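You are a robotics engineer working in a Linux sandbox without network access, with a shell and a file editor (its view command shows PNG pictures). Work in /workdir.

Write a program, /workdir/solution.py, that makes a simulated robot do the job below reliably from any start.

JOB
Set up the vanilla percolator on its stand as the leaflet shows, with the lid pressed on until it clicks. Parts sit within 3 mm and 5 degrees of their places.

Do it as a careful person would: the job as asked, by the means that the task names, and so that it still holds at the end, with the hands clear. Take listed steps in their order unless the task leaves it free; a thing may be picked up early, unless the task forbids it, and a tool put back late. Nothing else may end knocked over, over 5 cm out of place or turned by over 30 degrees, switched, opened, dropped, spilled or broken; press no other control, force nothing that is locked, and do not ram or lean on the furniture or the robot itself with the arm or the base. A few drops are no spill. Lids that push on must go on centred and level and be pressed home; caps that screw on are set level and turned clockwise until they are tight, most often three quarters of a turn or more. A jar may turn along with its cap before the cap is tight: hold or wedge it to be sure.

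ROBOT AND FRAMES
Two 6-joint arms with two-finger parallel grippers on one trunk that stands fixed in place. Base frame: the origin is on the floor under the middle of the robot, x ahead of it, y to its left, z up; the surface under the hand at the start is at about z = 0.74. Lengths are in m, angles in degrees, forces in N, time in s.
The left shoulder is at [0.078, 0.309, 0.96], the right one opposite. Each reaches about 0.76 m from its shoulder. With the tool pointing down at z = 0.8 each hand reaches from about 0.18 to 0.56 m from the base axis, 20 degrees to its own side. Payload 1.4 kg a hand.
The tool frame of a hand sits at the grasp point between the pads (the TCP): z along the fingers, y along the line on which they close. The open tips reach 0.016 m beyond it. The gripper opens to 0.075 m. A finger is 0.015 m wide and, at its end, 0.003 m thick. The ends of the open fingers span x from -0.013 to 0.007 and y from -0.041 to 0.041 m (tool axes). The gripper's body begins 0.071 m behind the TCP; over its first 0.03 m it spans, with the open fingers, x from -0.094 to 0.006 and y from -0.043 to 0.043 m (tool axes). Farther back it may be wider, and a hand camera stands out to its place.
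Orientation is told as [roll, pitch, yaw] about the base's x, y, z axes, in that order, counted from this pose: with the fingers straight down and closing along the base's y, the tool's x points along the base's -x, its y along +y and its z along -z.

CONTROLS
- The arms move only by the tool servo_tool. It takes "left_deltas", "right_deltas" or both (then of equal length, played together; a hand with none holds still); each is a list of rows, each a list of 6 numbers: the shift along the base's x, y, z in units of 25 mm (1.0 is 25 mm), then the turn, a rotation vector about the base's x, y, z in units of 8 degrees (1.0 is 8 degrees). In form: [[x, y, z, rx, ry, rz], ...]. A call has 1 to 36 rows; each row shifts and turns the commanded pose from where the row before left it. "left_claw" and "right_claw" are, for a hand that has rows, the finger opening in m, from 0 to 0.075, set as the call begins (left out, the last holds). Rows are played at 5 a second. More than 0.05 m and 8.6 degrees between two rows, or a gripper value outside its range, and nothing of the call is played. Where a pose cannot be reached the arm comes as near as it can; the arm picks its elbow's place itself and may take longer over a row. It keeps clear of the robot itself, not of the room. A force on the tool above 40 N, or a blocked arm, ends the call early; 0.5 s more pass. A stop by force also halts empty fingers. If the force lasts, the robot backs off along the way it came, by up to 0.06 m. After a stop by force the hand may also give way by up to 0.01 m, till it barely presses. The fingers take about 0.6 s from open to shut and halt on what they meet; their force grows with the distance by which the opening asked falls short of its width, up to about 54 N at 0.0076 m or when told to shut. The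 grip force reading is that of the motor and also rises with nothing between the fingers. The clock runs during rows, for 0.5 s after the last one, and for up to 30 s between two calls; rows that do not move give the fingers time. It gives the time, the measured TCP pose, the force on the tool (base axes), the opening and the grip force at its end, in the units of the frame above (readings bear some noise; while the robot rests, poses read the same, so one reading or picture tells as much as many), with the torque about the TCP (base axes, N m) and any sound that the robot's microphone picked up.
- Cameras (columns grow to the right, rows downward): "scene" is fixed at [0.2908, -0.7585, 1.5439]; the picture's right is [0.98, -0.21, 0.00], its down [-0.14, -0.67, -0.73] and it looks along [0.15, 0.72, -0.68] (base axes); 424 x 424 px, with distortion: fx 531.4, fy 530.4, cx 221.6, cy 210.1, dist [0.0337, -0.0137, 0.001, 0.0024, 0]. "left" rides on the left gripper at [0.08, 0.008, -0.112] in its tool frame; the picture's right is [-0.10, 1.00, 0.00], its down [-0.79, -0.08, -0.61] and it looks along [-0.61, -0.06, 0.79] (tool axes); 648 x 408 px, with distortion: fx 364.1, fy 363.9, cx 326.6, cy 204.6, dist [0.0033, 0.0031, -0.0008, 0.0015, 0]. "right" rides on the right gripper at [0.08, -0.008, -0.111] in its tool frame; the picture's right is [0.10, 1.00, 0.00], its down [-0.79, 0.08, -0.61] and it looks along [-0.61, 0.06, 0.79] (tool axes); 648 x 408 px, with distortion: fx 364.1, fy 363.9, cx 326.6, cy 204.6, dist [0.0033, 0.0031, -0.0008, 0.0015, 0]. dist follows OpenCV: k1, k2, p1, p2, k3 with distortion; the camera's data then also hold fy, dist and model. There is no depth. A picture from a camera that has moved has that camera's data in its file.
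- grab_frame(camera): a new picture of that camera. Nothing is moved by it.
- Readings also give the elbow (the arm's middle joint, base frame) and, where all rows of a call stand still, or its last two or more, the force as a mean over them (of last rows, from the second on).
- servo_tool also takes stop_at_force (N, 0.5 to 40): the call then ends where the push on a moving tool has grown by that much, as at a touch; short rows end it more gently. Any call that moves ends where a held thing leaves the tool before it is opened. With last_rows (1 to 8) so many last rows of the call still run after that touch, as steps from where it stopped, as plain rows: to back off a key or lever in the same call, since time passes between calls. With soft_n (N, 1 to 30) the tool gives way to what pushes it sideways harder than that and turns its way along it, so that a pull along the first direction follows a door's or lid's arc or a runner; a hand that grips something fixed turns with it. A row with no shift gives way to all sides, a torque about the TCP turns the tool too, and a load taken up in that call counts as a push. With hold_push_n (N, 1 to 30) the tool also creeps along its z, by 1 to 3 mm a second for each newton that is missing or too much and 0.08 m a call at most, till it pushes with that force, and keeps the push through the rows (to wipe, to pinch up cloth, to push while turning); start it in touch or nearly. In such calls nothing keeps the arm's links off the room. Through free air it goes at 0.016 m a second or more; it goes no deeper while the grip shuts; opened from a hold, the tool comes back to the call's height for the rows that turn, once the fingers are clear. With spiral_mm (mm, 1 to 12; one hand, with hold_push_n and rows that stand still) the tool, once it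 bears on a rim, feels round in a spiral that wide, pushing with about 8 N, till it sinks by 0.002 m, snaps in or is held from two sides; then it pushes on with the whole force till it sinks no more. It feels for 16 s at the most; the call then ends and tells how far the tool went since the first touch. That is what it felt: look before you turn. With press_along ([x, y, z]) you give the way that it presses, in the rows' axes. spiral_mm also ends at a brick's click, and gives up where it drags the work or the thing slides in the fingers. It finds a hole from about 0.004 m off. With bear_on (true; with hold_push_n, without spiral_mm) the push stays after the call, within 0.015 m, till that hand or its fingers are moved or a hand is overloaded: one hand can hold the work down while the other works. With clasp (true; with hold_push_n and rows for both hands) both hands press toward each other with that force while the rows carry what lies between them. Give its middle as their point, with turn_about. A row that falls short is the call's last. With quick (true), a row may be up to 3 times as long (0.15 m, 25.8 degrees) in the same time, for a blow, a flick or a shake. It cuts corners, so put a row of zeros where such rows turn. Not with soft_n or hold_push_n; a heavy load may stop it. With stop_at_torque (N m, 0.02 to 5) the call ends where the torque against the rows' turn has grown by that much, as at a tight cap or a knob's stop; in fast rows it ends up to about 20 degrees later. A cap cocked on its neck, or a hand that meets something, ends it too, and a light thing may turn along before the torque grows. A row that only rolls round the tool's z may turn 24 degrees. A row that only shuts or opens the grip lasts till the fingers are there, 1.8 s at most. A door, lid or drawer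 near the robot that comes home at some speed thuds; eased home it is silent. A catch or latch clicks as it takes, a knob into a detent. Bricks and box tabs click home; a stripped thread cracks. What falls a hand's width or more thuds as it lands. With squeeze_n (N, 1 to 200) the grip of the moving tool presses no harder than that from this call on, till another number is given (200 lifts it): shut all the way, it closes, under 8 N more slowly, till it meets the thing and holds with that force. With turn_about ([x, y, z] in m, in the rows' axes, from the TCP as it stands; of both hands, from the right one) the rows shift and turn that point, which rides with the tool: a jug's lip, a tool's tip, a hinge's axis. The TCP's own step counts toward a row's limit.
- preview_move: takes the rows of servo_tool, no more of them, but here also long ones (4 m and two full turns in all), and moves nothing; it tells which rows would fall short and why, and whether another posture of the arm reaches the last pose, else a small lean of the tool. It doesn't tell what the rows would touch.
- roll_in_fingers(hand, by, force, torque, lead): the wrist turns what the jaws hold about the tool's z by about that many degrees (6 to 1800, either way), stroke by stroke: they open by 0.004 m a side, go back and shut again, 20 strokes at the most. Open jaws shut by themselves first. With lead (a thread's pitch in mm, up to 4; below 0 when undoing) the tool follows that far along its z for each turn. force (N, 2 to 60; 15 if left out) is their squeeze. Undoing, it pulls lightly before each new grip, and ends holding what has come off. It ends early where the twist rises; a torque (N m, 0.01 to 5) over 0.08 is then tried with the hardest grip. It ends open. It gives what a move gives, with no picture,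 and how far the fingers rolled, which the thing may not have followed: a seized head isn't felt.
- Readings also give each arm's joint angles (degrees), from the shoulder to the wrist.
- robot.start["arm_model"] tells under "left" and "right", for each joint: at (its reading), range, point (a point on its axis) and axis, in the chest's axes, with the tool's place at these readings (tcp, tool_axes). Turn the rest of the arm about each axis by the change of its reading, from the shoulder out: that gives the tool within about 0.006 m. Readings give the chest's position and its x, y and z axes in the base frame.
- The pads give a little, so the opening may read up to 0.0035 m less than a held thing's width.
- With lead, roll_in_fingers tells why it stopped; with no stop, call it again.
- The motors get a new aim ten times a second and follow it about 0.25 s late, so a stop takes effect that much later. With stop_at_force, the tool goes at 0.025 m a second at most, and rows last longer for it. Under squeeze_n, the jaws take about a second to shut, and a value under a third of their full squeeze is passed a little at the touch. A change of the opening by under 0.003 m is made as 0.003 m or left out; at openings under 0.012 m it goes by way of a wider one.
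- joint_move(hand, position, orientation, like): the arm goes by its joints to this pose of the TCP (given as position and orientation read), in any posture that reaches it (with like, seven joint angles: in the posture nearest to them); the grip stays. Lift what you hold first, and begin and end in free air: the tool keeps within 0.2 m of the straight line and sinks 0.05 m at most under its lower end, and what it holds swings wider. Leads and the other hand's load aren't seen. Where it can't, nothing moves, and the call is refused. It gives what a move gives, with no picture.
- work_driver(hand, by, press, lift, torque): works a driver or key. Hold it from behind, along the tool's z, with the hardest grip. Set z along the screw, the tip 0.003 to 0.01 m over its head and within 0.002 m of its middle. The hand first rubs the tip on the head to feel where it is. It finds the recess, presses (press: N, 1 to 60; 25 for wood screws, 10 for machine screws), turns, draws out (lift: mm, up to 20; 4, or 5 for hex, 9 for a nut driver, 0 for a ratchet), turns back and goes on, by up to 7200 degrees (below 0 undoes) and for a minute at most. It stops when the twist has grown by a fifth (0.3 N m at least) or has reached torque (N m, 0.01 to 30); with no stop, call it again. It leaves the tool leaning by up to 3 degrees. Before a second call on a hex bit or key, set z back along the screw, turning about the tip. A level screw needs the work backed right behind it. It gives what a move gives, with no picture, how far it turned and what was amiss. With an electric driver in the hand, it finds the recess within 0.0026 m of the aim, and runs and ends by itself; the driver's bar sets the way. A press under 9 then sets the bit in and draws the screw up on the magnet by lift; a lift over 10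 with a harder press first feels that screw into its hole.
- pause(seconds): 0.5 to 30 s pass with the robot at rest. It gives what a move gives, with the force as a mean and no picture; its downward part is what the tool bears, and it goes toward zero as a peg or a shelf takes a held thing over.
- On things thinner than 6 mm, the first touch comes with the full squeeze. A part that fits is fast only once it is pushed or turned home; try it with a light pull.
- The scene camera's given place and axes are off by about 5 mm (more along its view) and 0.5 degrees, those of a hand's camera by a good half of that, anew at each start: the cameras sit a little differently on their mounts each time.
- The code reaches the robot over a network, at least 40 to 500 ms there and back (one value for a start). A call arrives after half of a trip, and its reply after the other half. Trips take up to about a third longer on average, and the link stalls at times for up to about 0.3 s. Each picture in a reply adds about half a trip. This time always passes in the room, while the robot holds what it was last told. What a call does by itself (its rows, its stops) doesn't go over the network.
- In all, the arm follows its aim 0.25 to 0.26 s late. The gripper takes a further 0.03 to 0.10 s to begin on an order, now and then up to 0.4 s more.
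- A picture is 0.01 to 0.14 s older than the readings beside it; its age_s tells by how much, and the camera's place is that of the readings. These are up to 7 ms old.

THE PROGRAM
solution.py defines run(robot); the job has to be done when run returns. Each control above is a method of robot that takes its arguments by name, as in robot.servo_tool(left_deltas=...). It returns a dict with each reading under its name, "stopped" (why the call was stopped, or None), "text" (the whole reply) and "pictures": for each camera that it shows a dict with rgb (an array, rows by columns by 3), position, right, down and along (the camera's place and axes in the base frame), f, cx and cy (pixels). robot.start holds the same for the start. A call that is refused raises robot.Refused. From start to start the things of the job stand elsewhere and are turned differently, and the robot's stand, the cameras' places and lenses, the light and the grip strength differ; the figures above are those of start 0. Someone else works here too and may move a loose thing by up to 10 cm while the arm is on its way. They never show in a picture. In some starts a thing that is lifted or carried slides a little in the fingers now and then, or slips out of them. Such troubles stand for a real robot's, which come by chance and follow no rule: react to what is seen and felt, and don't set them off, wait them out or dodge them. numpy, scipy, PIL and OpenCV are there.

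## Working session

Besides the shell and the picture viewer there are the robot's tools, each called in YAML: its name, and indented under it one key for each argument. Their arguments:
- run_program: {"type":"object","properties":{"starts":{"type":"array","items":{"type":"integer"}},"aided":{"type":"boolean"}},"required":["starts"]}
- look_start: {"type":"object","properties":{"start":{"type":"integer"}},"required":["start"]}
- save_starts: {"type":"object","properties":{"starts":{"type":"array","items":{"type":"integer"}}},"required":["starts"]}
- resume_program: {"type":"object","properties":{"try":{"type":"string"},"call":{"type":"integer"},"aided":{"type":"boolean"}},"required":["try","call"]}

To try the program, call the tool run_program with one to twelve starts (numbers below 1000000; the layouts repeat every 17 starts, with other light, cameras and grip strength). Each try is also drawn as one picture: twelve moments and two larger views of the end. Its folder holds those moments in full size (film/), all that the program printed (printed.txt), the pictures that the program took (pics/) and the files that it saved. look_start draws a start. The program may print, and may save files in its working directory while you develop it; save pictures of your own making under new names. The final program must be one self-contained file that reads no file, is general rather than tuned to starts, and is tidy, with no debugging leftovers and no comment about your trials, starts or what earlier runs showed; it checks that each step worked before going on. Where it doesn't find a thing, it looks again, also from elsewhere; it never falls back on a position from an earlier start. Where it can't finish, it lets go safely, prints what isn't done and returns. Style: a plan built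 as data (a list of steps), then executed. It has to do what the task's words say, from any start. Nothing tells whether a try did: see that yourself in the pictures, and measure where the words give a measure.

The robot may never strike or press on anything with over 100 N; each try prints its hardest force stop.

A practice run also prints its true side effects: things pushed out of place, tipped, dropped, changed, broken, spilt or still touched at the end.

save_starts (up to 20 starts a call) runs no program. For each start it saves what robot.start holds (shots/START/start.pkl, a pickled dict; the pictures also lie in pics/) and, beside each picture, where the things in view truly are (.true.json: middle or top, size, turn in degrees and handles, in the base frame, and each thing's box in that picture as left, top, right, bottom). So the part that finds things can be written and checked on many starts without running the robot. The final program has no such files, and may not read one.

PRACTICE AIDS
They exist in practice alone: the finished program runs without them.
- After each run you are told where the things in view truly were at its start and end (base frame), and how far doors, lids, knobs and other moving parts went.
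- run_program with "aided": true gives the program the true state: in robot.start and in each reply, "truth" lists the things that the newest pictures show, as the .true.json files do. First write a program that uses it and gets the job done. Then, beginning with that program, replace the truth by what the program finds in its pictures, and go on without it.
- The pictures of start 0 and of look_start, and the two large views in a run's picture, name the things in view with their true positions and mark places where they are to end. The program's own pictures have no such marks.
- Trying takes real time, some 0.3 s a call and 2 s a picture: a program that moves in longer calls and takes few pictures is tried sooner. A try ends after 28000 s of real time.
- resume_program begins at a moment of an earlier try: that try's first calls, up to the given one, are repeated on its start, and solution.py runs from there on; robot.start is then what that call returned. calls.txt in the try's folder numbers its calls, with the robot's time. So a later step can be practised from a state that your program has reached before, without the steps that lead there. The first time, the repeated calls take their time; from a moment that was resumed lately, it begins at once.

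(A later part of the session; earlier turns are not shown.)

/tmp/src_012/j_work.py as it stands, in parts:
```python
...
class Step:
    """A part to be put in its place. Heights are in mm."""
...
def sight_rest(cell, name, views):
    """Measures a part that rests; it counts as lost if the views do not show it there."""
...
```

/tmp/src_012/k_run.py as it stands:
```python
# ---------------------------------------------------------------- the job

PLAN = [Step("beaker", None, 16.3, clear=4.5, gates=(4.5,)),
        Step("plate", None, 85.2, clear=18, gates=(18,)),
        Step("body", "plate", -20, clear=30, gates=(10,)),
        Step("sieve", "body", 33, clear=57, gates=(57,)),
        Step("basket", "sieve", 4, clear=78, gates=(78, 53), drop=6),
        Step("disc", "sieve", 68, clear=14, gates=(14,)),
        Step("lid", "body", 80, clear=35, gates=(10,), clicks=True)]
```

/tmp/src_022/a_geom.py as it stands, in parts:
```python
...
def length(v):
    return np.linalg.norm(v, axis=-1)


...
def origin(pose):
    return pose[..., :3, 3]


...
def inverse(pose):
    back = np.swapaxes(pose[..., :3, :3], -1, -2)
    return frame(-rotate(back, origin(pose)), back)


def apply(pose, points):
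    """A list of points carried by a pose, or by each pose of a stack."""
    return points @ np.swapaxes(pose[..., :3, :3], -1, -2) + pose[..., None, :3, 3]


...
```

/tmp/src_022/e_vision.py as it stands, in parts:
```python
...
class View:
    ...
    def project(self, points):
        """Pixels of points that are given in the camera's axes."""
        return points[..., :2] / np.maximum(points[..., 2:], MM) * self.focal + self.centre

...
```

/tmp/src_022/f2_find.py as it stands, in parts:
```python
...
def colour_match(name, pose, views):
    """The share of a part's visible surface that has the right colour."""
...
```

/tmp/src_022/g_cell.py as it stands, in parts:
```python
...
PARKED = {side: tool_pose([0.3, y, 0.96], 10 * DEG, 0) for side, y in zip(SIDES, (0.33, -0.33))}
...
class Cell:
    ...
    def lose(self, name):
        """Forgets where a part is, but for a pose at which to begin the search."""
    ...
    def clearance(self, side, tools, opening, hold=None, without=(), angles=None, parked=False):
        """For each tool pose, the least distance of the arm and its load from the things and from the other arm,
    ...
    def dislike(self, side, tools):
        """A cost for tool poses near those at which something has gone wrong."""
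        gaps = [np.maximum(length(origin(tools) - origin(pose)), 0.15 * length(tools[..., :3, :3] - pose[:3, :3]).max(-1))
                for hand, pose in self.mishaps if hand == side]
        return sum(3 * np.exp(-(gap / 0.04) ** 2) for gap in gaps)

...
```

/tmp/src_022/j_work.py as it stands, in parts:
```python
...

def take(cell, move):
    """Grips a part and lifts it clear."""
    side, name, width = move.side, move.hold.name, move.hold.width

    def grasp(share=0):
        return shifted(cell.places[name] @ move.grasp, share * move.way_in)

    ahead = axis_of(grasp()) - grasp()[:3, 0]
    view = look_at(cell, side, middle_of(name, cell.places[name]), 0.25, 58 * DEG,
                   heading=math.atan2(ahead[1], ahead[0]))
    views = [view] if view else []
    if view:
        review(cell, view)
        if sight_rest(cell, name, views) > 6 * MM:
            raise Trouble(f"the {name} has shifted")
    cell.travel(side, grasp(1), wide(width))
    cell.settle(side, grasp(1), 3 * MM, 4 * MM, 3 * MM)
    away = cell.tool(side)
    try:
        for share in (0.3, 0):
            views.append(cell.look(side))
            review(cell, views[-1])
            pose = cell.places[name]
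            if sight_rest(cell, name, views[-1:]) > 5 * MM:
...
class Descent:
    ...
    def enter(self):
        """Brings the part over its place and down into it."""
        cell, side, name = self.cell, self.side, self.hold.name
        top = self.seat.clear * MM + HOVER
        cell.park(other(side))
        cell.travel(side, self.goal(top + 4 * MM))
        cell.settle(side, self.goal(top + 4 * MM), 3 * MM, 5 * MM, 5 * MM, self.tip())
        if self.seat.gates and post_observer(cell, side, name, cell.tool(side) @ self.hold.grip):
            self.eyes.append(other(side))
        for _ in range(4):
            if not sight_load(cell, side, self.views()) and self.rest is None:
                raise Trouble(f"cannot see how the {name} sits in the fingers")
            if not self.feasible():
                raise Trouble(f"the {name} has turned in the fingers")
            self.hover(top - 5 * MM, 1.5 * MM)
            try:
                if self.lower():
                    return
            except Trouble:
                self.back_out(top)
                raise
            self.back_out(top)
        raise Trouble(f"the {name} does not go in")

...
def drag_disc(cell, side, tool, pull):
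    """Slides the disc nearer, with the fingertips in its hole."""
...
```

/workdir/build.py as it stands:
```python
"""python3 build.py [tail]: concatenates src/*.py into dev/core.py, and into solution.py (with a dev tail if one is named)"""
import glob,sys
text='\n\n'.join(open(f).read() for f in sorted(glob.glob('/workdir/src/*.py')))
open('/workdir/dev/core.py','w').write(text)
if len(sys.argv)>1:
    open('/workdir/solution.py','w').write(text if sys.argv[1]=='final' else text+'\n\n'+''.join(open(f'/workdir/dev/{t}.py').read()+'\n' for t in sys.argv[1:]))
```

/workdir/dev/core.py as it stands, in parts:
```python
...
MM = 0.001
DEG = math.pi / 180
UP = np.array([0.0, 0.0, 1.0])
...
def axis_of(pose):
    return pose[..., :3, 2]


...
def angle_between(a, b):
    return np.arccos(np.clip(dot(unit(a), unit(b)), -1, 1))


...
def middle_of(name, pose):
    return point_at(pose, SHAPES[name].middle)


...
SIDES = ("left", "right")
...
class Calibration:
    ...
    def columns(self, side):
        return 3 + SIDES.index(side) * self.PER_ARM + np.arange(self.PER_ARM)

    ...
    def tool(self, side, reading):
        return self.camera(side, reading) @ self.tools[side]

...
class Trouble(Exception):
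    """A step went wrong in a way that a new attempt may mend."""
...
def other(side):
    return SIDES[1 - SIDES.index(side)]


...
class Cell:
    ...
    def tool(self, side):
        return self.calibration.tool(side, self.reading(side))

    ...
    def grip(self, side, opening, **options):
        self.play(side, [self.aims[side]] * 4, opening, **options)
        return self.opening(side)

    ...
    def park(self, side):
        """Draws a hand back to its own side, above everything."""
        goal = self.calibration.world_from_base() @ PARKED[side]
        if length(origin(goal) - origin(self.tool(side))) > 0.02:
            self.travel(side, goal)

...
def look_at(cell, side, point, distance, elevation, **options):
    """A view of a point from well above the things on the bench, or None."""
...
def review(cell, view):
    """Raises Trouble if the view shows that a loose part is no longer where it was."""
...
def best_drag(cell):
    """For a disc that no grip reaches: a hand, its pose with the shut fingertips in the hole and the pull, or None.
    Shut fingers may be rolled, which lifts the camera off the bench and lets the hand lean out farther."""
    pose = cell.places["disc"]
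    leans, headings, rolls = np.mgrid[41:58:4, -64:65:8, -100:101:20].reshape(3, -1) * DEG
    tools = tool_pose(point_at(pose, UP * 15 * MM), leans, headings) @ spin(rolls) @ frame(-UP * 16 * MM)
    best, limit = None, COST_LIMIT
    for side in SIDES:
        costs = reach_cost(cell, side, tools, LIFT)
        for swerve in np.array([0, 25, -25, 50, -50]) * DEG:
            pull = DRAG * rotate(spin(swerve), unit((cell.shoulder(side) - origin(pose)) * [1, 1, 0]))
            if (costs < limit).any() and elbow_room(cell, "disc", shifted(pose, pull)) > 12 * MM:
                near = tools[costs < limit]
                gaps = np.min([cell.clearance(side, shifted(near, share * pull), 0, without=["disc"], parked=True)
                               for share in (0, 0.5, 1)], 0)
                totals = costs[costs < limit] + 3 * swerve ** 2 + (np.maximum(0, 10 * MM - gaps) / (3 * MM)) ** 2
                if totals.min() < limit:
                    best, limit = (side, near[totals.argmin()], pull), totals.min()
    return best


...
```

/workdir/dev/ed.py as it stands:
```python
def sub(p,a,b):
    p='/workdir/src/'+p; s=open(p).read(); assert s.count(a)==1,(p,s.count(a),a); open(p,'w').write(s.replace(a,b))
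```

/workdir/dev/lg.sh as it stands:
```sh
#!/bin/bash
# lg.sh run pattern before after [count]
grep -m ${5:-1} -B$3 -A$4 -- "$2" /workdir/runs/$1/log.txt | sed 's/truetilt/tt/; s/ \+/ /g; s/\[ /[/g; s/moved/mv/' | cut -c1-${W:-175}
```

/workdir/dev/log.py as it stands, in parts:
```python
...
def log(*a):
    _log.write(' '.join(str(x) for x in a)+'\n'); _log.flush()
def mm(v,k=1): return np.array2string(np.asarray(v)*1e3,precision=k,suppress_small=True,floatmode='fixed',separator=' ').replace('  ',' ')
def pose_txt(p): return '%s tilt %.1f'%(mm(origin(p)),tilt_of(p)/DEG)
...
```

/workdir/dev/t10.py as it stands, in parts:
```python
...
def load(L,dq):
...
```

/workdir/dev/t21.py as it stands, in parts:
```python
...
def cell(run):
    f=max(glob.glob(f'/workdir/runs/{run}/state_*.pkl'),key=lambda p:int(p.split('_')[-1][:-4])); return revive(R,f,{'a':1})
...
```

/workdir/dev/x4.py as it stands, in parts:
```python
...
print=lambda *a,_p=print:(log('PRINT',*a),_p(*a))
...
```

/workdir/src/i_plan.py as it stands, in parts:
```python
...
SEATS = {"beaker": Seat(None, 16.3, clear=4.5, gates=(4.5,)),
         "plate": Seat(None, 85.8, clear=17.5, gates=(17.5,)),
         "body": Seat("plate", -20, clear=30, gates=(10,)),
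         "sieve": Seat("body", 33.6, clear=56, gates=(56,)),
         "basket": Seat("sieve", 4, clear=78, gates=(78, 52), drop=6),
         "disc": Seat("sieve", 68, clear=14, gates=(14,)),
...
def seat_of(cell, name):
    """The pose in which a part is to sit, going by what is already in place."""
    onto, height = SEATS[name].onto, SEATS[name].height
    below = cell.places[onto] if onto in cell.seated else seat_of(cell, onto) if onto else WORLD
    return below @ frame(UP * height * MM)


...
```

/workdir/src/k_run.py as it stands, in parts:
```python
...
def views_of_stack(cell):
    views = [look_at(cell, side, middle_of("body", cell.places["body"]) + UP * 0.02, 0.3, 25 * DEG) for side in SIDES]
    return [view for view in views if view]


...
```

```bash
cd /workdir/dev && python3 - <<'E'
from ed import sub
sub('j_work.py','''def take(cell, move):
    """Grips a part and lifts it clear."""
''','''def preview(cell, side, name, tool):
    """Makes sure from above that all is as it was, before a hand goes down to a pose at a part. Returns the views."""
    ahead = axis_of(tool) - tool[:3, 0]
    view = look_at(cell, side, middle_of(name, cell.places[name]), 0.25, 58 * DEG,
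                   heading=math.atan2(ahead[1], ahead[0]))
    if view:
        review(cell, view)
        if sight_rest(cell, name, [view]) > 6 * MM:
            raise Trouble(f"the {name} has shifted")
    return [view] if view else []


def take(cell, move):
    """Grips a part and lifts it clear."""
''')
sub('j_work.py','''    ahead = axis_of(grasp()) - grasp()[:3, 0]
    view = look_at(cell, side, middle_of(name, cell.places[name]), 0.25, 58 * DEG,
                   heading=math.atan2(ahead[1], ahead[0]))
    views = [view] if view else []
    if view:
        review(cell, view)
        if sight_rest(cell, name, views) > 6 * MM:
            raise Trouble(f"the {name} has shifted")
    cell.travel''','''    views = preview(cell, side, name, grasp())
    cell.travel''')
sub('j_work.py','''    cell.park(other(side))
    cell.grip(side, MM)
''','''    preview(cell, side, "disc", tool)
    cell.grip(side, MM)
''')
E
cat > x5.py <<'E'
def _drag(cell):
    log('dq4',[round(float(cell.calibration.values[cell.calibration.columns(s)[9]])/DEG,1) for s in SIDES])
    for _ in range(2):
        d=best_drag(cell); log('drag',d and (d[0],mm(d[2]),angle_between(axis_of(d[1]),-UP)/DEG),pose_txt(cell.places['disc']))
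        if d: drag_disc(cell,*d)
PLAN=[PLAN[0],Step('drag',_drag)]
E
cd .. && python3 build.py state rec log x4 x5
```

```text
(no output)
```

run_program:
  starts: [107,141,175]
  aided: true

```text
start 107: the program ran to its end; ended at 151 s after 60 calls; force stops 0; side effects: none; picture: runs/024_start107/film.png
truly, at the start (base frame, m): receiving beaker middle [0.478, 0.172, 0.776], turned 41.0 degrees; bridge plate middle [0.64, 0.21, 0.76], turned -90.0 degrees; percolator body middle [0.473, 0.284, 0.793], turned -157.0 degrees; stemmed sieve middle [0.457, -0.133, 0.789], turned -42.0 degrees; vanilla basket middle [0.462, -0.263, 0.78], turned 95.0 degrees; spreader disc middle [0.7, 0.021, 0.754], turned 150.0 degrees; percolator lid middle [0.569, -0.295, 0.776], turned -33.0 degrees; tape dispenser middle [0.35, -0.55, 0.936], turned 90.0 degrees; stapler arm middle [0.56, -0.559, 0.941], turned to -0.0 degrees (shut 0.0, open 9.0); stapler middle [0.56, -0.56, 0.916], turned 80.0 degrees; packing slip middle [0.42, -0.82, 0.9], turned 90.0 degrees; cheesecloth middle [0.63, 0.509, 0.768], its own corners [[0.614, 0.49, 0.749], [0.573, 0.401, 0.744], [0.606, 0.573, 0.77], [0.67, 0.657, 0.741]], 21% lying open
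truly, at the end (base frame, m): receiving beaker middle [0.478, 0.172, 0.776], turned 41.0 degrees; bridge plate middle [0.64, 0.21, 0.76], turned -90.0 degrees; percolator body middle [0.473, 0.284, 0.793], turned -157.0 degrees; stemmed sieve middle [0.457, -0.133, 0.789], turned -42.0 degrees; vanilla basket middle [0.462, -0.263, 0.78], turned 95.0 degrees; spreader disc middle [0.676, 0.042, 0.754], turned 150.0 degrees; percolator lid middle [0.569, -0.295, 0.776], turned -33.0 degrees; tape dispenser middle [0.35, -0.55, 0.936], turned 90.0 degrees; stapler middle [0.56, -0.56, 0.916], turned 80.0 degrees; stapler arm middle [0.56, -0.559, 0.941], turned to -0.0 degrees (shut 0.0, open 9.0); cheesecloth middle [0.63, 0.509, 0.768], its own corners [[0.614, 0.49, 0.749], [0.573, 0.401, 0.744], [0.606, 0.573, 0.77], [0.67, 0.657, 0.741]], 21% lying open
truly, parts that move: stapler arm turns from 0 (shut) to 9 (open) degrees: -0 at the start, -0 to -0 on the way, -0 at the end
DONE [] 168 41

start 141: the program ran to its end; ended at 144 s after 56 calls; force stops 0; side effects: none; picture: runs/024_start141/film.png
truly, at the start (base frame, m): receiving beaker middle [0.478, 0.172, 0.776], turned 41.0 degrees; bridge plate middle [0.64, 0.21, 0.76], turned -90.0 degrees; percolator body middle [0.473, 0.284, 0.793], turned -157.0 degrees; stemmed sieve middle [0.457, -0.133, 0.789], turned -42.0 degrees; vanilla basket middle [0.462, -0.263, 0.78], turned 95.0 degrees; spreader disc middle [0.7, 0.021, 0.754], turned 150.0 degrees; percolator lid middle [0.569, -0.295, 0.776], turned -33.0 degrees; tape dispenser middle [0.35, -0.55, 0.936], turned 90.0 degrees; stapler arm middle [0.56, -0.559, 0.941], turned to -0.0 degrees (shut 0.0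, open 9.0); stapler middle [0.56, -0.56, 0.916], turned 80.0 degrees; packing slip middle [0.42, -0.82, 0.9], turned 90.0 degrees; cheesecloth middle [0.63, 0.509, 0.768], its own corners [[0.614, 0.49, 0.749], [0.573, 0.401, 0.744], [0.606, 0.573, 0.77], [0.67, 0.657, 0.741]], 21% lying open
truly, at the end (base frame, m): receiving beaker middle [0.478, 0.172, 0.776], turned 41.0 degrees; bridge plate middle [0.64, 0.21, 0.76], turned -90.0 degrees; percolator body middle [0.473, 0.284, 0.793], turned -157.0 degrees; stemmed sieve middle [0.457, -0.133, 0.789], turned -42.0 degrees; vanilla basket middle [0.462, -0.263, 0.78], turned 95.0 degrees; spreader disc middle [0.678, 0.046, 0.754], turned 149.0 degrees; percolator lid middle [0.569, -0.295, 0.776], turned -33.0 degrees; tape dispenser middle [0.35, -0.55, 0.936], turned 90.0 degrees; stapler middle [0.56, -0.56, 0.916], turned 80.0 degrees; stapler arm middle [0.56, -0.559, 0.941], turned to -0.0 degrees (shut 0.0, open 9.0); cheesecloth middle [0.63, 0.509, 0.768], its own corners [[0.614, 0.49, 0.749], [0.573, 0.401, 0.744], [0.606, 0.573, 0.77], [0.67, 0.657, 0.741]], 21% lying open
truly, parts that move: stapler arm turns from 0 (shut) to 9 (open) degrees: -0 at the start, -0 to -0 on the way, -0 at the end
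DONE [] 162 42

start 175: the program ran to its end; ended at 158 s after 58 calls; force stops 0; side effects: none; picture: runs/024_start175/film.png
truly, at the start (base frame, m): receiving beaker middle [0.478, 0.172, 0.776], turned 41.0 degrees; bridge plate middle [0.64, 0.21, 0.76], turned -90.0 degrees; percolator body middle [0.473, 0.284, 0.793], turned -157.0 degrees; stemmed sieve middle [0.457, -0.133, 0.789], turned -42.0 degrees; vanilla basket middle [0.462, -0.263, 0.78], turned 95.0 degrees; spreader disc middle [0.7, 0.021, 0.754], turned 150.0 degrees; percolator lid middle [0.569, -0.295, 0.776], turned -33.0 degrees; percolator stand middle [0.56, 0.01, 0.799], turned -90.0 degrees; tape dispenser middle [0.35, -0.55, 0.936], turned 90.0 degrees; percolator board middle [0.58, 0.01, 0.76], turned -90.0 degrees; stapler middle [0.56, -0.56, 0.916], turned 80.0 degrees; cheesecloth middle [0.63, 0.509, 0.768], its own corners [[0.614, 0.49, 0.749], [0.573, 0.401, 0.744], [0.606, 0.573, 0.77], [0.67, 0.657, 0.741]], 21% lying open; stapler arm middle [0.56, -0.559, 0.941], turned to -0.0 degrees (shut 0.0, open 9.0)
truly, at the end (base frame, m): bridge plate middle [0.64, 0.21, 0.76], turned -90.0 degrees; percolator body middle [0.473, 0.284, 0.793], turned -157.0 degrees; stemmed sieve middle [0.457, -0.133, 0.789], turned -42.0 degrees; vanilla basket middle [0.462, -0.263, 0.78], turned 95.0 degrees; spreader disc middle [0.679, 0.045, 0.754], turned 150.0 degrees; percolator lid middle [0.569, -0.295, 0.776], turned -33.0 degrees; tape dispenser middle [0.35, -0.55, 0.936], turned 90.0 degrees; stapler middle [0.56, -0.56, 0.916], turned 80.0 degrees; stapler arm middle [0.56, -0.559, 0.941], turned to -0.0 degrees (shut 0.0, open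 9.0); cheesecloth middle [0.63, 0.509, 0.768], its own corners [[0.614, 0.49, 0.749], [0.573, 0.401, 0.744], [0.606, 0.573, 0.77], [0.67, 0.657, 0.741]], 21% lying open; percolator stand middle [0.56, 0.01, 0.799], turned -90.0 degrees
truly, parts that move: stapler arm turns from 0 (shut) to 9 (open) degrees: -0 at the start, -0 to -0 on the way, -0 at the end
DONE [] 172 42
```

```bash
cd /workdir; W=150 dev/lg.sh 024_start107 "===== drag" 0 40 | grep -v "identify\|PRINT\|travel"; for s in 141 175; do grep -E "^dq4|^drag" runs/024_start$s/log.txt; done
```

```text
===== drag
dq4 [3.3, 0.7]
drag ('left', '[-29.9 33.7 0.0]', np.float64(41.0)) [140.5 10.8 -0.1] tilt 0.6
-- drag_disc
 #28 sight_rest disc q0.82 m[90]/[100] [140.7 10.9 -0.2] tilt 0.7 mv [0.2 0.2 -0.1] 0.2deg ERR [0.7 -0.1 -0.2] tt 0
#29 t72 l grip n4 [-27.9 4.2 148.8] lag [0.7 2.3 -1.2] F [-1.4, 0.8, -0.9] w0.0 
#31 t78 l settle n3 [132.0 15.2 55.5] lag [0.6 -1.6 6.4] F [1.6, -0.9, 0.3] w0.0 
 #32 sight_rest disc q0.73 m[88]/[110] [141.5 11.1 -0.9] tilt 0.1 mv [0.7 0.2 -0.7] 0.7deg ERR [1.5 0.1 -0.9] tt 0
#33 t80 l drag_disc n5 [131.4 15.3 29.0] lag [-0.6 -1.9 2.5] F [-11.0, 3.2, 2.4] w0.0 
#34 t81 l settle n3 [133.4 16.0 31.3] lag [1.0 -1.2 1.7] F [-4.5, 1.6, 0.8] w0.0 
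#35 t82 l settle n3 [131.0 17.1 26.1] lag [0.0 0.2 -3.6] F [-9.2, 2.0, 0.5] w0.0 
#36 t83 l settle n3 [132.5 15.1 33.9] lag [0.9 -0.4 -1.8] F [-1.2, -0.2, 0.4] w0.0 
#37 t85 l drag_disc n6 [133.5 12.8 24.8] lag [1.7 -2.7 9.3] F [0.1, -0.7, 0.9] w0.0 
#38 t89 l drag_disc n16 [102.3 46.6 14.4] lag [0.5 -2.6 -1.2] F [2.7, -1.0, 0.4] w0.0 
#39 t91 l drag_disc n8 [100.2 47.6 46.4] lag [-1.9 0.9 -6.7] F [5.5, -3.0, -2.7] w0.0 
 #43 recall disc q0.28 m[36 25]/[101 101] [110.2 38.3 15.9] tilt 29.4 mv [-1.5 -6.5 16.8] 29.4deg ERR [-25.1 24.1 15.1] tt 0
 #43 recall disc q0.22 m[14]/[52] [-9.4 -5.7 176.8] tilt 13.9 mv [-9.4 -5.7 9.4] 13.9deg ERR [-146.8 -20.0 176.6] tt 0
drag ('left', '[-29.9 33.6 0.0]', np.float64(52.99999999999999)) [138.8 12.5 -0.5] tilt 0.9
-- drag_disc
 #45 sight_rest disc q0.83 m[92]/[100] [138.9 12.7 -0.5] tilt 0.6 mv [0.1 0.2 -0.0] 0.4deg ERR [0.8 -0.3 -0.5] tt 0
#46 t112 l grip n4 [-1.2 108.4 147.3] lag [-0.1 1.0 -2.5] F [1.0, 0.3, 0.4] w0.0 
#48 t116 l settle n3 [129.2 19.0 53.1] lag [0.3 1.2 3.7] F [-3.3, 0.8, 0.9] w0.0 
 #49 sight_rest disc q0.83 m[91]/[99] [139.0 12.7 -0.4] tilt 0.7 mv [0.1 -0.0 0.0] 0.1deg ERR [0.9 -0.3 -0.4] tt 0
#50 t118 l drag_disc n5 [128.7 19.0 30.5] lag [-0.2 1.1 3.0] F [-0.9, 1.2, -0.2] w0.0 
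#51 t119 l settle n3 [129.3 19.6 30.8] lag [0.1 0.1 3.7] F [-2.8, 1.0, 0.4] w0.0 
#52 t120 l settle n3 [129.3 20.1 29.6] lag [0.3 -0.5 3.1] F [1.2, -0.7, 0.0] w0.0 
#53 t122 l drag_disc n6 [131.3 18.3 17.3] lag [2.3 -2.2 11.0] F [-8.6, 3.4, 4.1] w0.0 
#54 t126 l drag_disc n16 [107.9 45.0 21.7] lag [8.2 -8.9 16.0] F [2.9, -2.5, -0.1] w0.0 
#55 t128 l drag_disc n10 [106.2 46.4 46.5] lag [-1.4 1.7 -6.7] F [-7.6, 1.7, 0.3] w0.0 
 #59 recall disc q0.84 m[89 96]/[101 108] [116.8 32.3 -0.4] tilt 0.8 mv [7.7 -14.0 0.1] 0.4deg ERR [0.8 0.3 -0.4] tt 0
dq4 [3.0, 0.2]
drag ('left', '[-29.9 33.6  0.0]', np.float64(41.0)) [140.6 10.8 -0.1] tilt 1.1
drag ('left', '[-30.0 33.6  0.0]', np.float64(52.99999999999999)) [138.6 13.2 -0.5] tilt 1.1
dq4 [2.7, 0.7]
drag ('left', '[-29.9 33.6  0.0]', np.float64(41.0)) [140.6 10.9 -0.2] tilt 0.7
drag ('left', '[-30.0 33.6  0.0]', np.float64(52.99999999999999)) [139.1 13.3 -0.5] tilt 0.7
```

```bash
cd /workdir/dev && python3 - <<'E'
from ed import sub
sub('i_plan.py','np.mgrid[41:58:4,','np.mgrid[49:58:4,')
E
cd .. && python3 build.py && cat > dev/lint.py <<'E'
import ast,re,glob
src=open('/workdir/dev/core.py').read(); tree=ast.parse(src)
defs=[]
for n in ast.walk(tree):
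    if isinstance(n,(ast.FunctionDef,ast.ClassDef)): defs.append(n.name)
for n in tree.body:
    if isinstance(n,ast.Assign):
        for t in n.targets: defs+=[x.id for x in ast.walk(t) if isinstance(x,ast.Name)]
    if isinstance(n,(ast.Import,ast.ImportFrom)): defs+=[a.asname or a.name for a in n.names]
print('unused:',[d for d in set(defs) if len(re.findall(r'\b%s\b'%re.escape(d),src))<2 and not d.startswith('__')])
for f in ast.walk(tree):
    if isinstance(f,ast.FunctionDef):
        loads={x.id for x in ast.walk(f) if isinstance(x,ast.Name) and isinstance(x.ctx,ast.Load)}
        st={x.id for x in ast.walk(f) if isinstance(x,ast.Name) and isinstance(x.ctx,ast.Store)}|{a.arg for a in f.args.args}
        u=[s for s in st-loads if s not in('_','self')]
        if u: print('unused local',f.name,u)
for p in sorted(glob.glob('/workdir/src/*.py')):
    for i,l in enumerate(open(p),1):
        if len(l.rstrip('\n'))>120: print(p[13:],i,len(l)-1,l.strip())
print(len(src.splitlines()),'lines')
E
python3 dev/lint.py; cat src/a_geom.py | head -45
```

```text
unused: ['least_turn']
unused local edges ['eye']
e_vision.py 69 123 ends = [self.project(apply(inverse(self.pose) @ pose, points + reach * directions)) for reach in (-6 * MM, 6 * MM)]
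f2_find.py 191 123 poses = [max(pose, end_over_end(name, pose), key=lambda way: colour_match(name, way, views)) for pose in poses]
g_cell.py 8 123 TRUNK = Shape(Block([(x, y, z) for y in (-450, 450) for x, z in ((0, 600), (157, 600), (157, 900), (125, 935), (0, 935))]))
g_cell.py 175 122 gaps = [np.maximum(length(origin(tools) - origin(pose)), 0.15 * length(tools[..., :3, :3] - pose[:3, :3]).max(-1))
i_plan.py 156 121 self.known[side, grasp] = best_stance(self.cell, side, self.name, self.tools[grasp], self.costs[side][grasp],
j_work.py 102 121 return room[0] > 0 and cell.clearance(self.side, tools, self.hold.width, angles=angles, parked=True)[0] > -2 * MM
2357 lines
import math
from collections import Counter
from collections.abc import Callable
from contextlib import contextmanager
from dataclasses import dataclass
from functools import cache

import cv2
import numpy as np
from scipy.spatial import ConvexHull
from scipy.spatial.transform import Rotation

MM = 0.001
DEG = math.pi / 180
UP = np.array([0.0, 0.0, 1.0])


# ---------------------------------------------------------------- rigid motions
# Poses are 4 x 4 matrices. The helpers also take stacks of them.

def length(v):
    return np.linalg.norm(v, axis=-1)


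def unit(v):
    v = np.asarray(v, float)
    return v / np.maximum(length(v), 1e-12)[..., None]


def dot(a, b):
    return (a * b).sum(-1)


def from_segment(points, a, b):
    """The distances of points from the straight line between a and b."""
    share = np.clip(dot(points - a, b - a) / dot(b - a, b - a), 0, 1)
    return length(points - a - share[..., None] * (b - a))


def skew(v):
    return np.cross(np.eye(3), np.asarray(v, float)[..., None, :])


def turn(vector):
    """Rotation matrix of a rotation vector in radians."""
```

```bash
cd /workdir && grep -n -A8 "def least_turn(" src/a_geom.py; sed -n 66,72p src/e_vision.py; cat src/f2_find.py
```

```text
117:def least_turn(a, b):
118-    """The smallest rotation that takes direction a to direction b."""
119-    a, b = unit(a), unit(b)
120-    axis = np.cross(a, b)
121-    if length(axis) < 1e-9:
122-        axis = np.cross(a, np.eye(3)[np.argmin(np.abs(a))])
123-    return turn(unit(axis) * angle_between(a, b))
124-
125-
        self.explained.append(shape)
        self.blockers = self.blockers + [(shape, pose)] * shape.turned
        points, directions, _ = self.outline(shape, pose, self.pose)
        ends = [self.project(apply(inverse(self.pose) @ pose, points + reach * directions)) for reach in (-6 * MM, 6 * MM)]
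        mask = self.open_area().copy()
        cv2.polylines(mask, list(np.stack(ends, 1).round().astype(np.int32)), False, 0, 5)
        self.cached = {"open": self.open_area(), "unexplained": mask & self.cached.get("unexplained", mask)}
# ---------------------------------------------------------------- finding the parts

# The ways in which a part can rest: the tilt of its axis, and how readily that is believed.
RESTING_TILTS = {"beaker": {0: 1, 18: 1, 90: 0.9, 180: 0.8}, "plate": {0: 1}, "body": {0: 1, 86: 1, 180: 0.8},
                 "sieve": {0: 1, 18: 1, 102: 0.9}, "basket": {0: 1, 15: 1, 90: 1, 180: 1},
                 "disc": {0: 1, 18: 1, 138: 0.7, 180: 0.8}, "lid": {0: 1, 14: 1, 90: 0.8, 180: 0.8}}
WORK_AREA = np.array([(-290, -450), (178, 470)]) * MM
GRID = 8 * MM


def warmth(rgb):
    red, green, blue = np.moveaxis(rgb, -1, 0)
    return np.clip(((green - blue) / (green + blue + 10) - 0.09) / 0.09, 0, 1) * (red > 0.95 * green)


def coolness(rgb):
    return 1 - warmth(rgb)


def darkness(rgb):
    return np.clip((125 - rgb.max(-1)) / 30, 0, 1)


def whiteness(rgb):
    return np.clip((rgb.min(-1) - 120) / 40, 0, 1)


def steeliness(rgb):
    return coolness(rgb) * np.clip((rgb.max(-1) - 40) / 30, 0, 1)


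# The colours of rings (radius, height) that lie just under the parts' surfaces.
PAINT = {"basket": [(warmth, [(21.8, 18), (21.8, 44), (11, 0.25), (14, 0.25), (17, 0.25)]),
                    (coolness, [(11, 63.4), (14, 63.5), (16, 63.55)])],
         "disc": [(warmth, [(17, 3), (11.8, 7), (9.5, 11.9), (15, 0.2)])],
         "lid": [(darkness, [(29.2, 12), (29.2, 32), (20, 43.2), (5, 57.1), (14, 40.2)])],
         "plate": [(whiteness, [(21, 9.8)])],
         "body": [(steeliness, [(25.8, 45), (25.8, 65), (25.8, 85), (23.4, 80), (12, 32.8)])],
         "sieve": [(steeliness, [(15, 3.7), (15, 0.4)])],
         "beaker": [(steeliness, [(24.3, 50), (12, 2)])]}


def middle_of(name, pose):
    return point_at(pose, SHAPES[name].middle)


def tilt_of(pose):
    return angle_between(axis_of(pose), UP)


def ground_level(places):
    """The height of the table, the board, the stand's foot or the rails under places (x, y)."""
    outside = (abs(places[..., :2] - [20 * MM, 0]) - [140 * MM, 320 * MM]).max(-1)
    on_stand = (abs(places[..., :2]) < [50 * MM, 75 * MM]).all(-1)
    on_rails = (abs(places[..., :2] - [80 * MM, 200 * MM]) < 25 * MM).all(-1)
    return TABLE_LEVEL * np.clip(0.5 + outside / (30 * MM), 0, 1) + 16 * MM * on_stand + 7 * MM * on_rails


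def resting_poses(name, tilt, places, headings):
    """Per heading, the poses of a part that rests at this tilt with its middle over the places."""
    shape, poses = SHAPES[name], []
    for heading in headings:
        rotation = turn(UP * heading) @ turn([0, tilt * DEG, 0])
        height = -((shape.cloud - shape.middle) @ rotation.T)[:, 2].min()
        poses.append(frame(np.c_[places, ground_level(places) + height] - rotation @ shape.middle, rotation))
    return np.array(poses)


def weigh(name, poses, views, reach):
    """How well the part at each of the poses agrees with the edges in the views."""
    shape, total, count = SHAPES[name], np.zeros(len(poses)), np.full(len(poses), 0.7)
    sketches = np.array([shape.sketch(index) for index in range(-15, 16)]) if shape.turned else None
    for view in views:
        seen = inverse(view.pose) @ poses
        middles = point_at(seen, shape.middle)
        inside = (middles[:, 2] > 0.06) & (abs(view.project(middles) - view.size / 2) < view.size / 2 + 10).all(1)
        count += inside
        for batch in np.array_split(np.flatnonzero(inside), 1 + inside.sum() // 4000) if inside.any() else ():
            if shape.turned:
                eye = origin(inverse(seen[batch])) - shape.middle
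                sketch = sketches[np.rint(np.arcsin(unit(eye)[:, 2]) / shape.SKETCH_STEP).astype(int) + 15]
                total[batch] += view.evidence(seen[batch] @ spin(np.arctan2(eye[:, 1], eye[:, 0])),
                                              sketch[:, 0], sketch[:, 1], reach)
            else:
                total[batch] += view.evidence(seen[batch], *shape.sketch(15), reach)
    return 3 * total / count ** 0.8


def colour_match(name, pose, views):
    """The share of a part's visible surface that has the right colour."""
    matches = [[0.6]]
    for test, rings in PAINT[name]:
        points = np.vstack([circled(UP * height * MM, radius * MM)[0] for radius, height in rings])
        for view in views:
            shown = points[~SHAPES[name].hides(points, point_at(inverse(pose), origin(view.pose)))]
            shown = shown[view.in_sight(SHAPES[name], pose, view.pose, shown)]
            columns, rows = view.project(apply(inverse(view.pose) @ pose, shown)).round().astype(int).T
            matches.append(test(view.rgb[rows, columns].astype(float)))
    return np.concatenate(matches).mean()


def end_over_end(name, pose):
    return pose @ hinge(SHAPES[name].middle, [math.pi, 0, 0])


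def about_middle(name, shift, angle):
    """Covariance of a part's pose when its middle may shift (mm) and it may turn about that (degrees)."""
    shape, carry = SHAPES[name], np.eye(6)
    carry[:3, 3:] = skew(shape.middle)
    angle = np.broadcast_to(angle, 3) * [1, 1, 0 if shape.turned else 1]
    return carry @ spread(shift, angle) @ carry.T


def polish(name, poses, views, rounds, random):
    """Lets each of the poses climb to better agreement with the views."""
    shape, first = SHAPES[name], poses
    for reach, shift, angle in rounds:
        twists = random.normal(size=(len(poses), 60, 6)) * np.repeat([shift * MM, angle * DEG], 3)
        twists[:, 0] = 0
        trials = poses[:, None] @ shifted(hinge(shape.middle, twists[..., 3:]), twists[..., :3])
        merits = weigh(name, trials.reshape(-1, 4, 4), views, reach).reshape(trials.shape[:2])
        merits -= 0.15 * ((tilt_of(trials) - tilt_of(first)[:, None]) / (7 * DEG)) ** 2
        merits -= 0.15 * ((middle_of(name, trials) - middle_of(name, first)[:, None])[..., 2] / (7 * MM)) ** 2
        poses = trials[np.arange(len(poses)), merits.argmax(1)]
    return poses[np.argsort(-merits.max(1))]


def distinct(name, poses, count):
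    chosen, middles = [], middle_of(name, poses)
    for index in range(len(poses)):
        alike = (length(middles[chosen] - middles[index]) < 14 * MM) \
            & (angle_between(axis_of(poses[chosen]), axis_of(poses[index])) < 25 * DEG)
        if not alike.any():
            chosen.append(index)
            if len(chosen) == count:
                break
    return poses[chosen]


def busy_places(name, views, taken):
    """Places where the views show edges that may belong to the part."""
    places = np.mgrid[slice(*WORK_AREA[:, 0], GRID), slice(*WORK_AREA[:, 1], GRID)].reshape(2, -1).T
    points = np.c_[places, np.full(len(places), 22 * MM if SHAPES[name].radius > 30 * MM else 5 * MM)]
    busy, seen = np.zeros(len(places)), np.zeros(len(places))
    for view in views:
        local = apply(inverse(view.pose), points)
        pixels = view.project(local)
        inside = np.flatnonzero((local[:, 2] > 0.06) & ((pixels > 0) & (pixels < view.size - 1)).all(1))
        columns, rows = pixels[inside].astype(int).T
        free = view.open_area()[rows, columns] > 0
        colour = cv2.blur(PAINT[name][0][0](view.rgb[::2, ::2].astype(np.float32)), (15, 15))
        busy[inside] += free * (view.variety() * colour)[rows // 2, columns // 2]
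        seen[inside] += free
    merit = busy / (seen + 0.3)
    for shape, pose in taken:
        merit[shape.distance(apply(inverse(pose), points), 10 * MM) < 6 * MM] = 0
    order = np.argsort(-merit)[:1400]
    return places[order[merit[order] > 0.1 * merit.max()]]


def facing(name, pose, views):
    """The views that show a part at this pose, best first."""
    shape, ranks = SHAPES[name], []
    for index, view in enumerate(views):
        middle = point_at(inverse(view.pose), middle_of(name, pose))
        if middle[2] > 0.05 and (abs(view.project(middle) - view.size / 2) < view.size / 2 + 25).all():
            share = view.shows(apply(inverse(view.pose) @ pose, shape.cloud[::5])).mean()
            ranks += [(length(middle) / share, index)] if share > 0.2 else []
    return [views[index] for _, index in sorted(ranks)]


def rests(name, pose, taken):
    """Whether a part at this pose touches what is around it, and reaches into nothing."""
    cloud = apply(pose, SHAPES[name].cloud)
    gap = min(shape.distance(apply(inverse(place), cloud), 10 * MM).min() for shape, place in [(GROUND, WORLD), *taken])
    return -5 * MM < gap < (6 if SHAPES[name].turned else 11) * MM and middle_of(name, pose)[0] < WORK_AREA[1, 0]


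def spot(name, views, taken):
    """The best fit of a part that rests anywhere in the views, or None."""
    places = busy_places(name, views, taken)
    shape, random, best = SHAPES[name], np.random.default_rng(0), (0, None)
    for tilt, belief in RESTING_TILTS[name].items() if len(places) else ():
        count = 12 if not shape.turned else 1 if tilt in (0, 180) else 6 if tilt < 30 else 10 if tilt > 120 else 20
        headings = np.arange(count) * (2 if shape.turned else 1) * math.pi / count
        poses = resting_poses(name, tilt, places, headings).reshape(-1, 4, 4)
        poses = distinct(name, poses[np.argsort(-weigh(name, poses, views, 9))[:2000]], 24 if count > 10 else 12)
        poses = distinct(name, polish(name, poses, views, [(9, 3, 6), (6, 2, 4)], random), 8)
        poses = distinct(name, polish(name, poses, views, [(6, 1.5, 3), (3, 1, 2), (3, 0.7, 1.5)], random), 3)
        if name == "basket":
            poses = [max(pose, end_over_end(name, pose), key=lambda way: colour_match(name, way, views)) for pose in poses]
        for pose in poses:
            near = facing(name, pose, views)[:4]
            if near and colour_match(name, pose, near) > 0.5:
                fit = align(shape, pose, about_middle(name, 3, 6), near, [2.5, 2.5, 1.5, 1, 1])
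                merit = belief * (fit.quality - 0.3) * fit.matched.sum() ** 0.5
                if merit > best[0] and rests(name, fit.pose, taken):
                    best = merit, fit
    return best[1]
```

```bash
cd /workdir/dev && export OMP_NUM_THREADS=1 OPENBLAS_NUM_THREADS=1 && python3 - <<'E'
from ed import sub
import re
s=open('../src/a_geom.py').read(); s2=re.sub(r'def least_turn\(a, b\):.*?angle_between\(a, b\)\)\n\n\n','',s,flags=re.S); assert s!=s2; open('../src/a_geom.py','w').write(s2)
sub('e_vision.py','''        ends = [self.project(apply(inverse(self.pose) @ pose, points + reach * directions)) for reach in (-6 * MM, 6 * MM)]
''','''        seen = inverse(self.pose) @ pose
        ends = [self.project(apply(seen, points + reach * directions)) for reach in (-6 * MM, 6 * MM)]
''')
sub('f2_find.py','''key=lambda way: colour_match(name, way, views)) for pose in poses]''','''key=lambda way: colour_match(name, way, views))
                     for pose in poses]''')
sub('g_cell.py','''for y in (-450, 450) for x, z in ((0, 600)''','''for y in (-450, 450)
                     for x, z in ((0, 600)''')
sub('g_cell.py','''        gaps = [np.maximum(length(origin(tools) - origin(pose)), 0.15 * length(tools[..., :3, :3] - pose[:3, :3]).max(-1))
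                for hand, pose in self.mishaps if hand == side]
''','''        offsets = [tools - pose for hand, pose in self.mishaps if hand == side]
        gaps = [np.maximum(length(origin(offset)), 0.15 * length(offset[..., :3, :3]).max(-1)) for offset in offsets]
''')
sub('i_plan.py','''self.tools[grasp], self.costs[side][grasp],
                                                  self.openings[grasp])''','''self.tools[grasp],
                                                  self.costs[side][grasp], self.openings[grasp])''')
sub('j_work.py','''        return room[0] > 0 and cell.clearance(self.side, tools, self.hold.width, angles=angles, parked=True)[0] > -2 * MM
''','''        gaps = cell.clearance(self.side, tools, self.hold.width, angles=angles, parked=True)
        return room[0] > 0 and gaps[0] > -2 * MM
''')
E
cd .. && python3 build.py state rec log x4 && python3 dev/lint.py && grep -n "def edges" src/*.py && cd dev && cat > t34.py <<'E'
from t10 import *
import traceback
c=load(3,0)
for n in SEATS: c.places[n]=seat_of(c,n); c.seated.append(n)
def tr(f,*a):
    try: print(f.__name__,f(*a))
    except Exception as e: print(f.__name__,'EXC',traceback.format_exc()[-300:])
tr(sight_rest,c,'lid',[])
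c.lose('lid'); tr(identify,c,[])
c.mishaps=[('left',PARKED['left'])]; print(c.dislike('left',np.array([PARKED['left'],PARKED['right']])))
E
python3 t34.py
```

```text
unused: []
unused local edges ['eye']
2352 lines
src/c_shapes.py:48:    def edges(self, eye):
src/c_shapes.py:102:    def edges(self, eye):
src/c_shapes.py:160:    def edges(self, eye):
sight_rest 0.0
identify []
[3.00000000e+000 1.73959663e-118]
```

```bash
cd /workdir/dev && python3 - <<'E'
from ed import sub
sub('k_run.py','''    views = [look_at(cell, side, middle_of("body", cell.places["body"]) + UP * 0.02, 0.3, 25 * DEG) for side in SIDES]
    return [view for view in views if view]
''','''    point = middle_of("body", cell.places["body"]) + UP * 0.02
    views = [view for side in SIDES if (view := look_at(cell, side, point, 0.3, 25 * DEG))]
    if not views:
        raise Trouble("neither hand gets a view of the percolator")
    return views
''')
E
cd .. && python3 build.py state rec log x4; rm -f runs/021_*/rec.pkl runs/023_*/rec.pkl runs/024_*/rec.pkl; df -h /workdir | tail -1
```

```text
/dev/vda        252G  6.2G   76G   8% /
```

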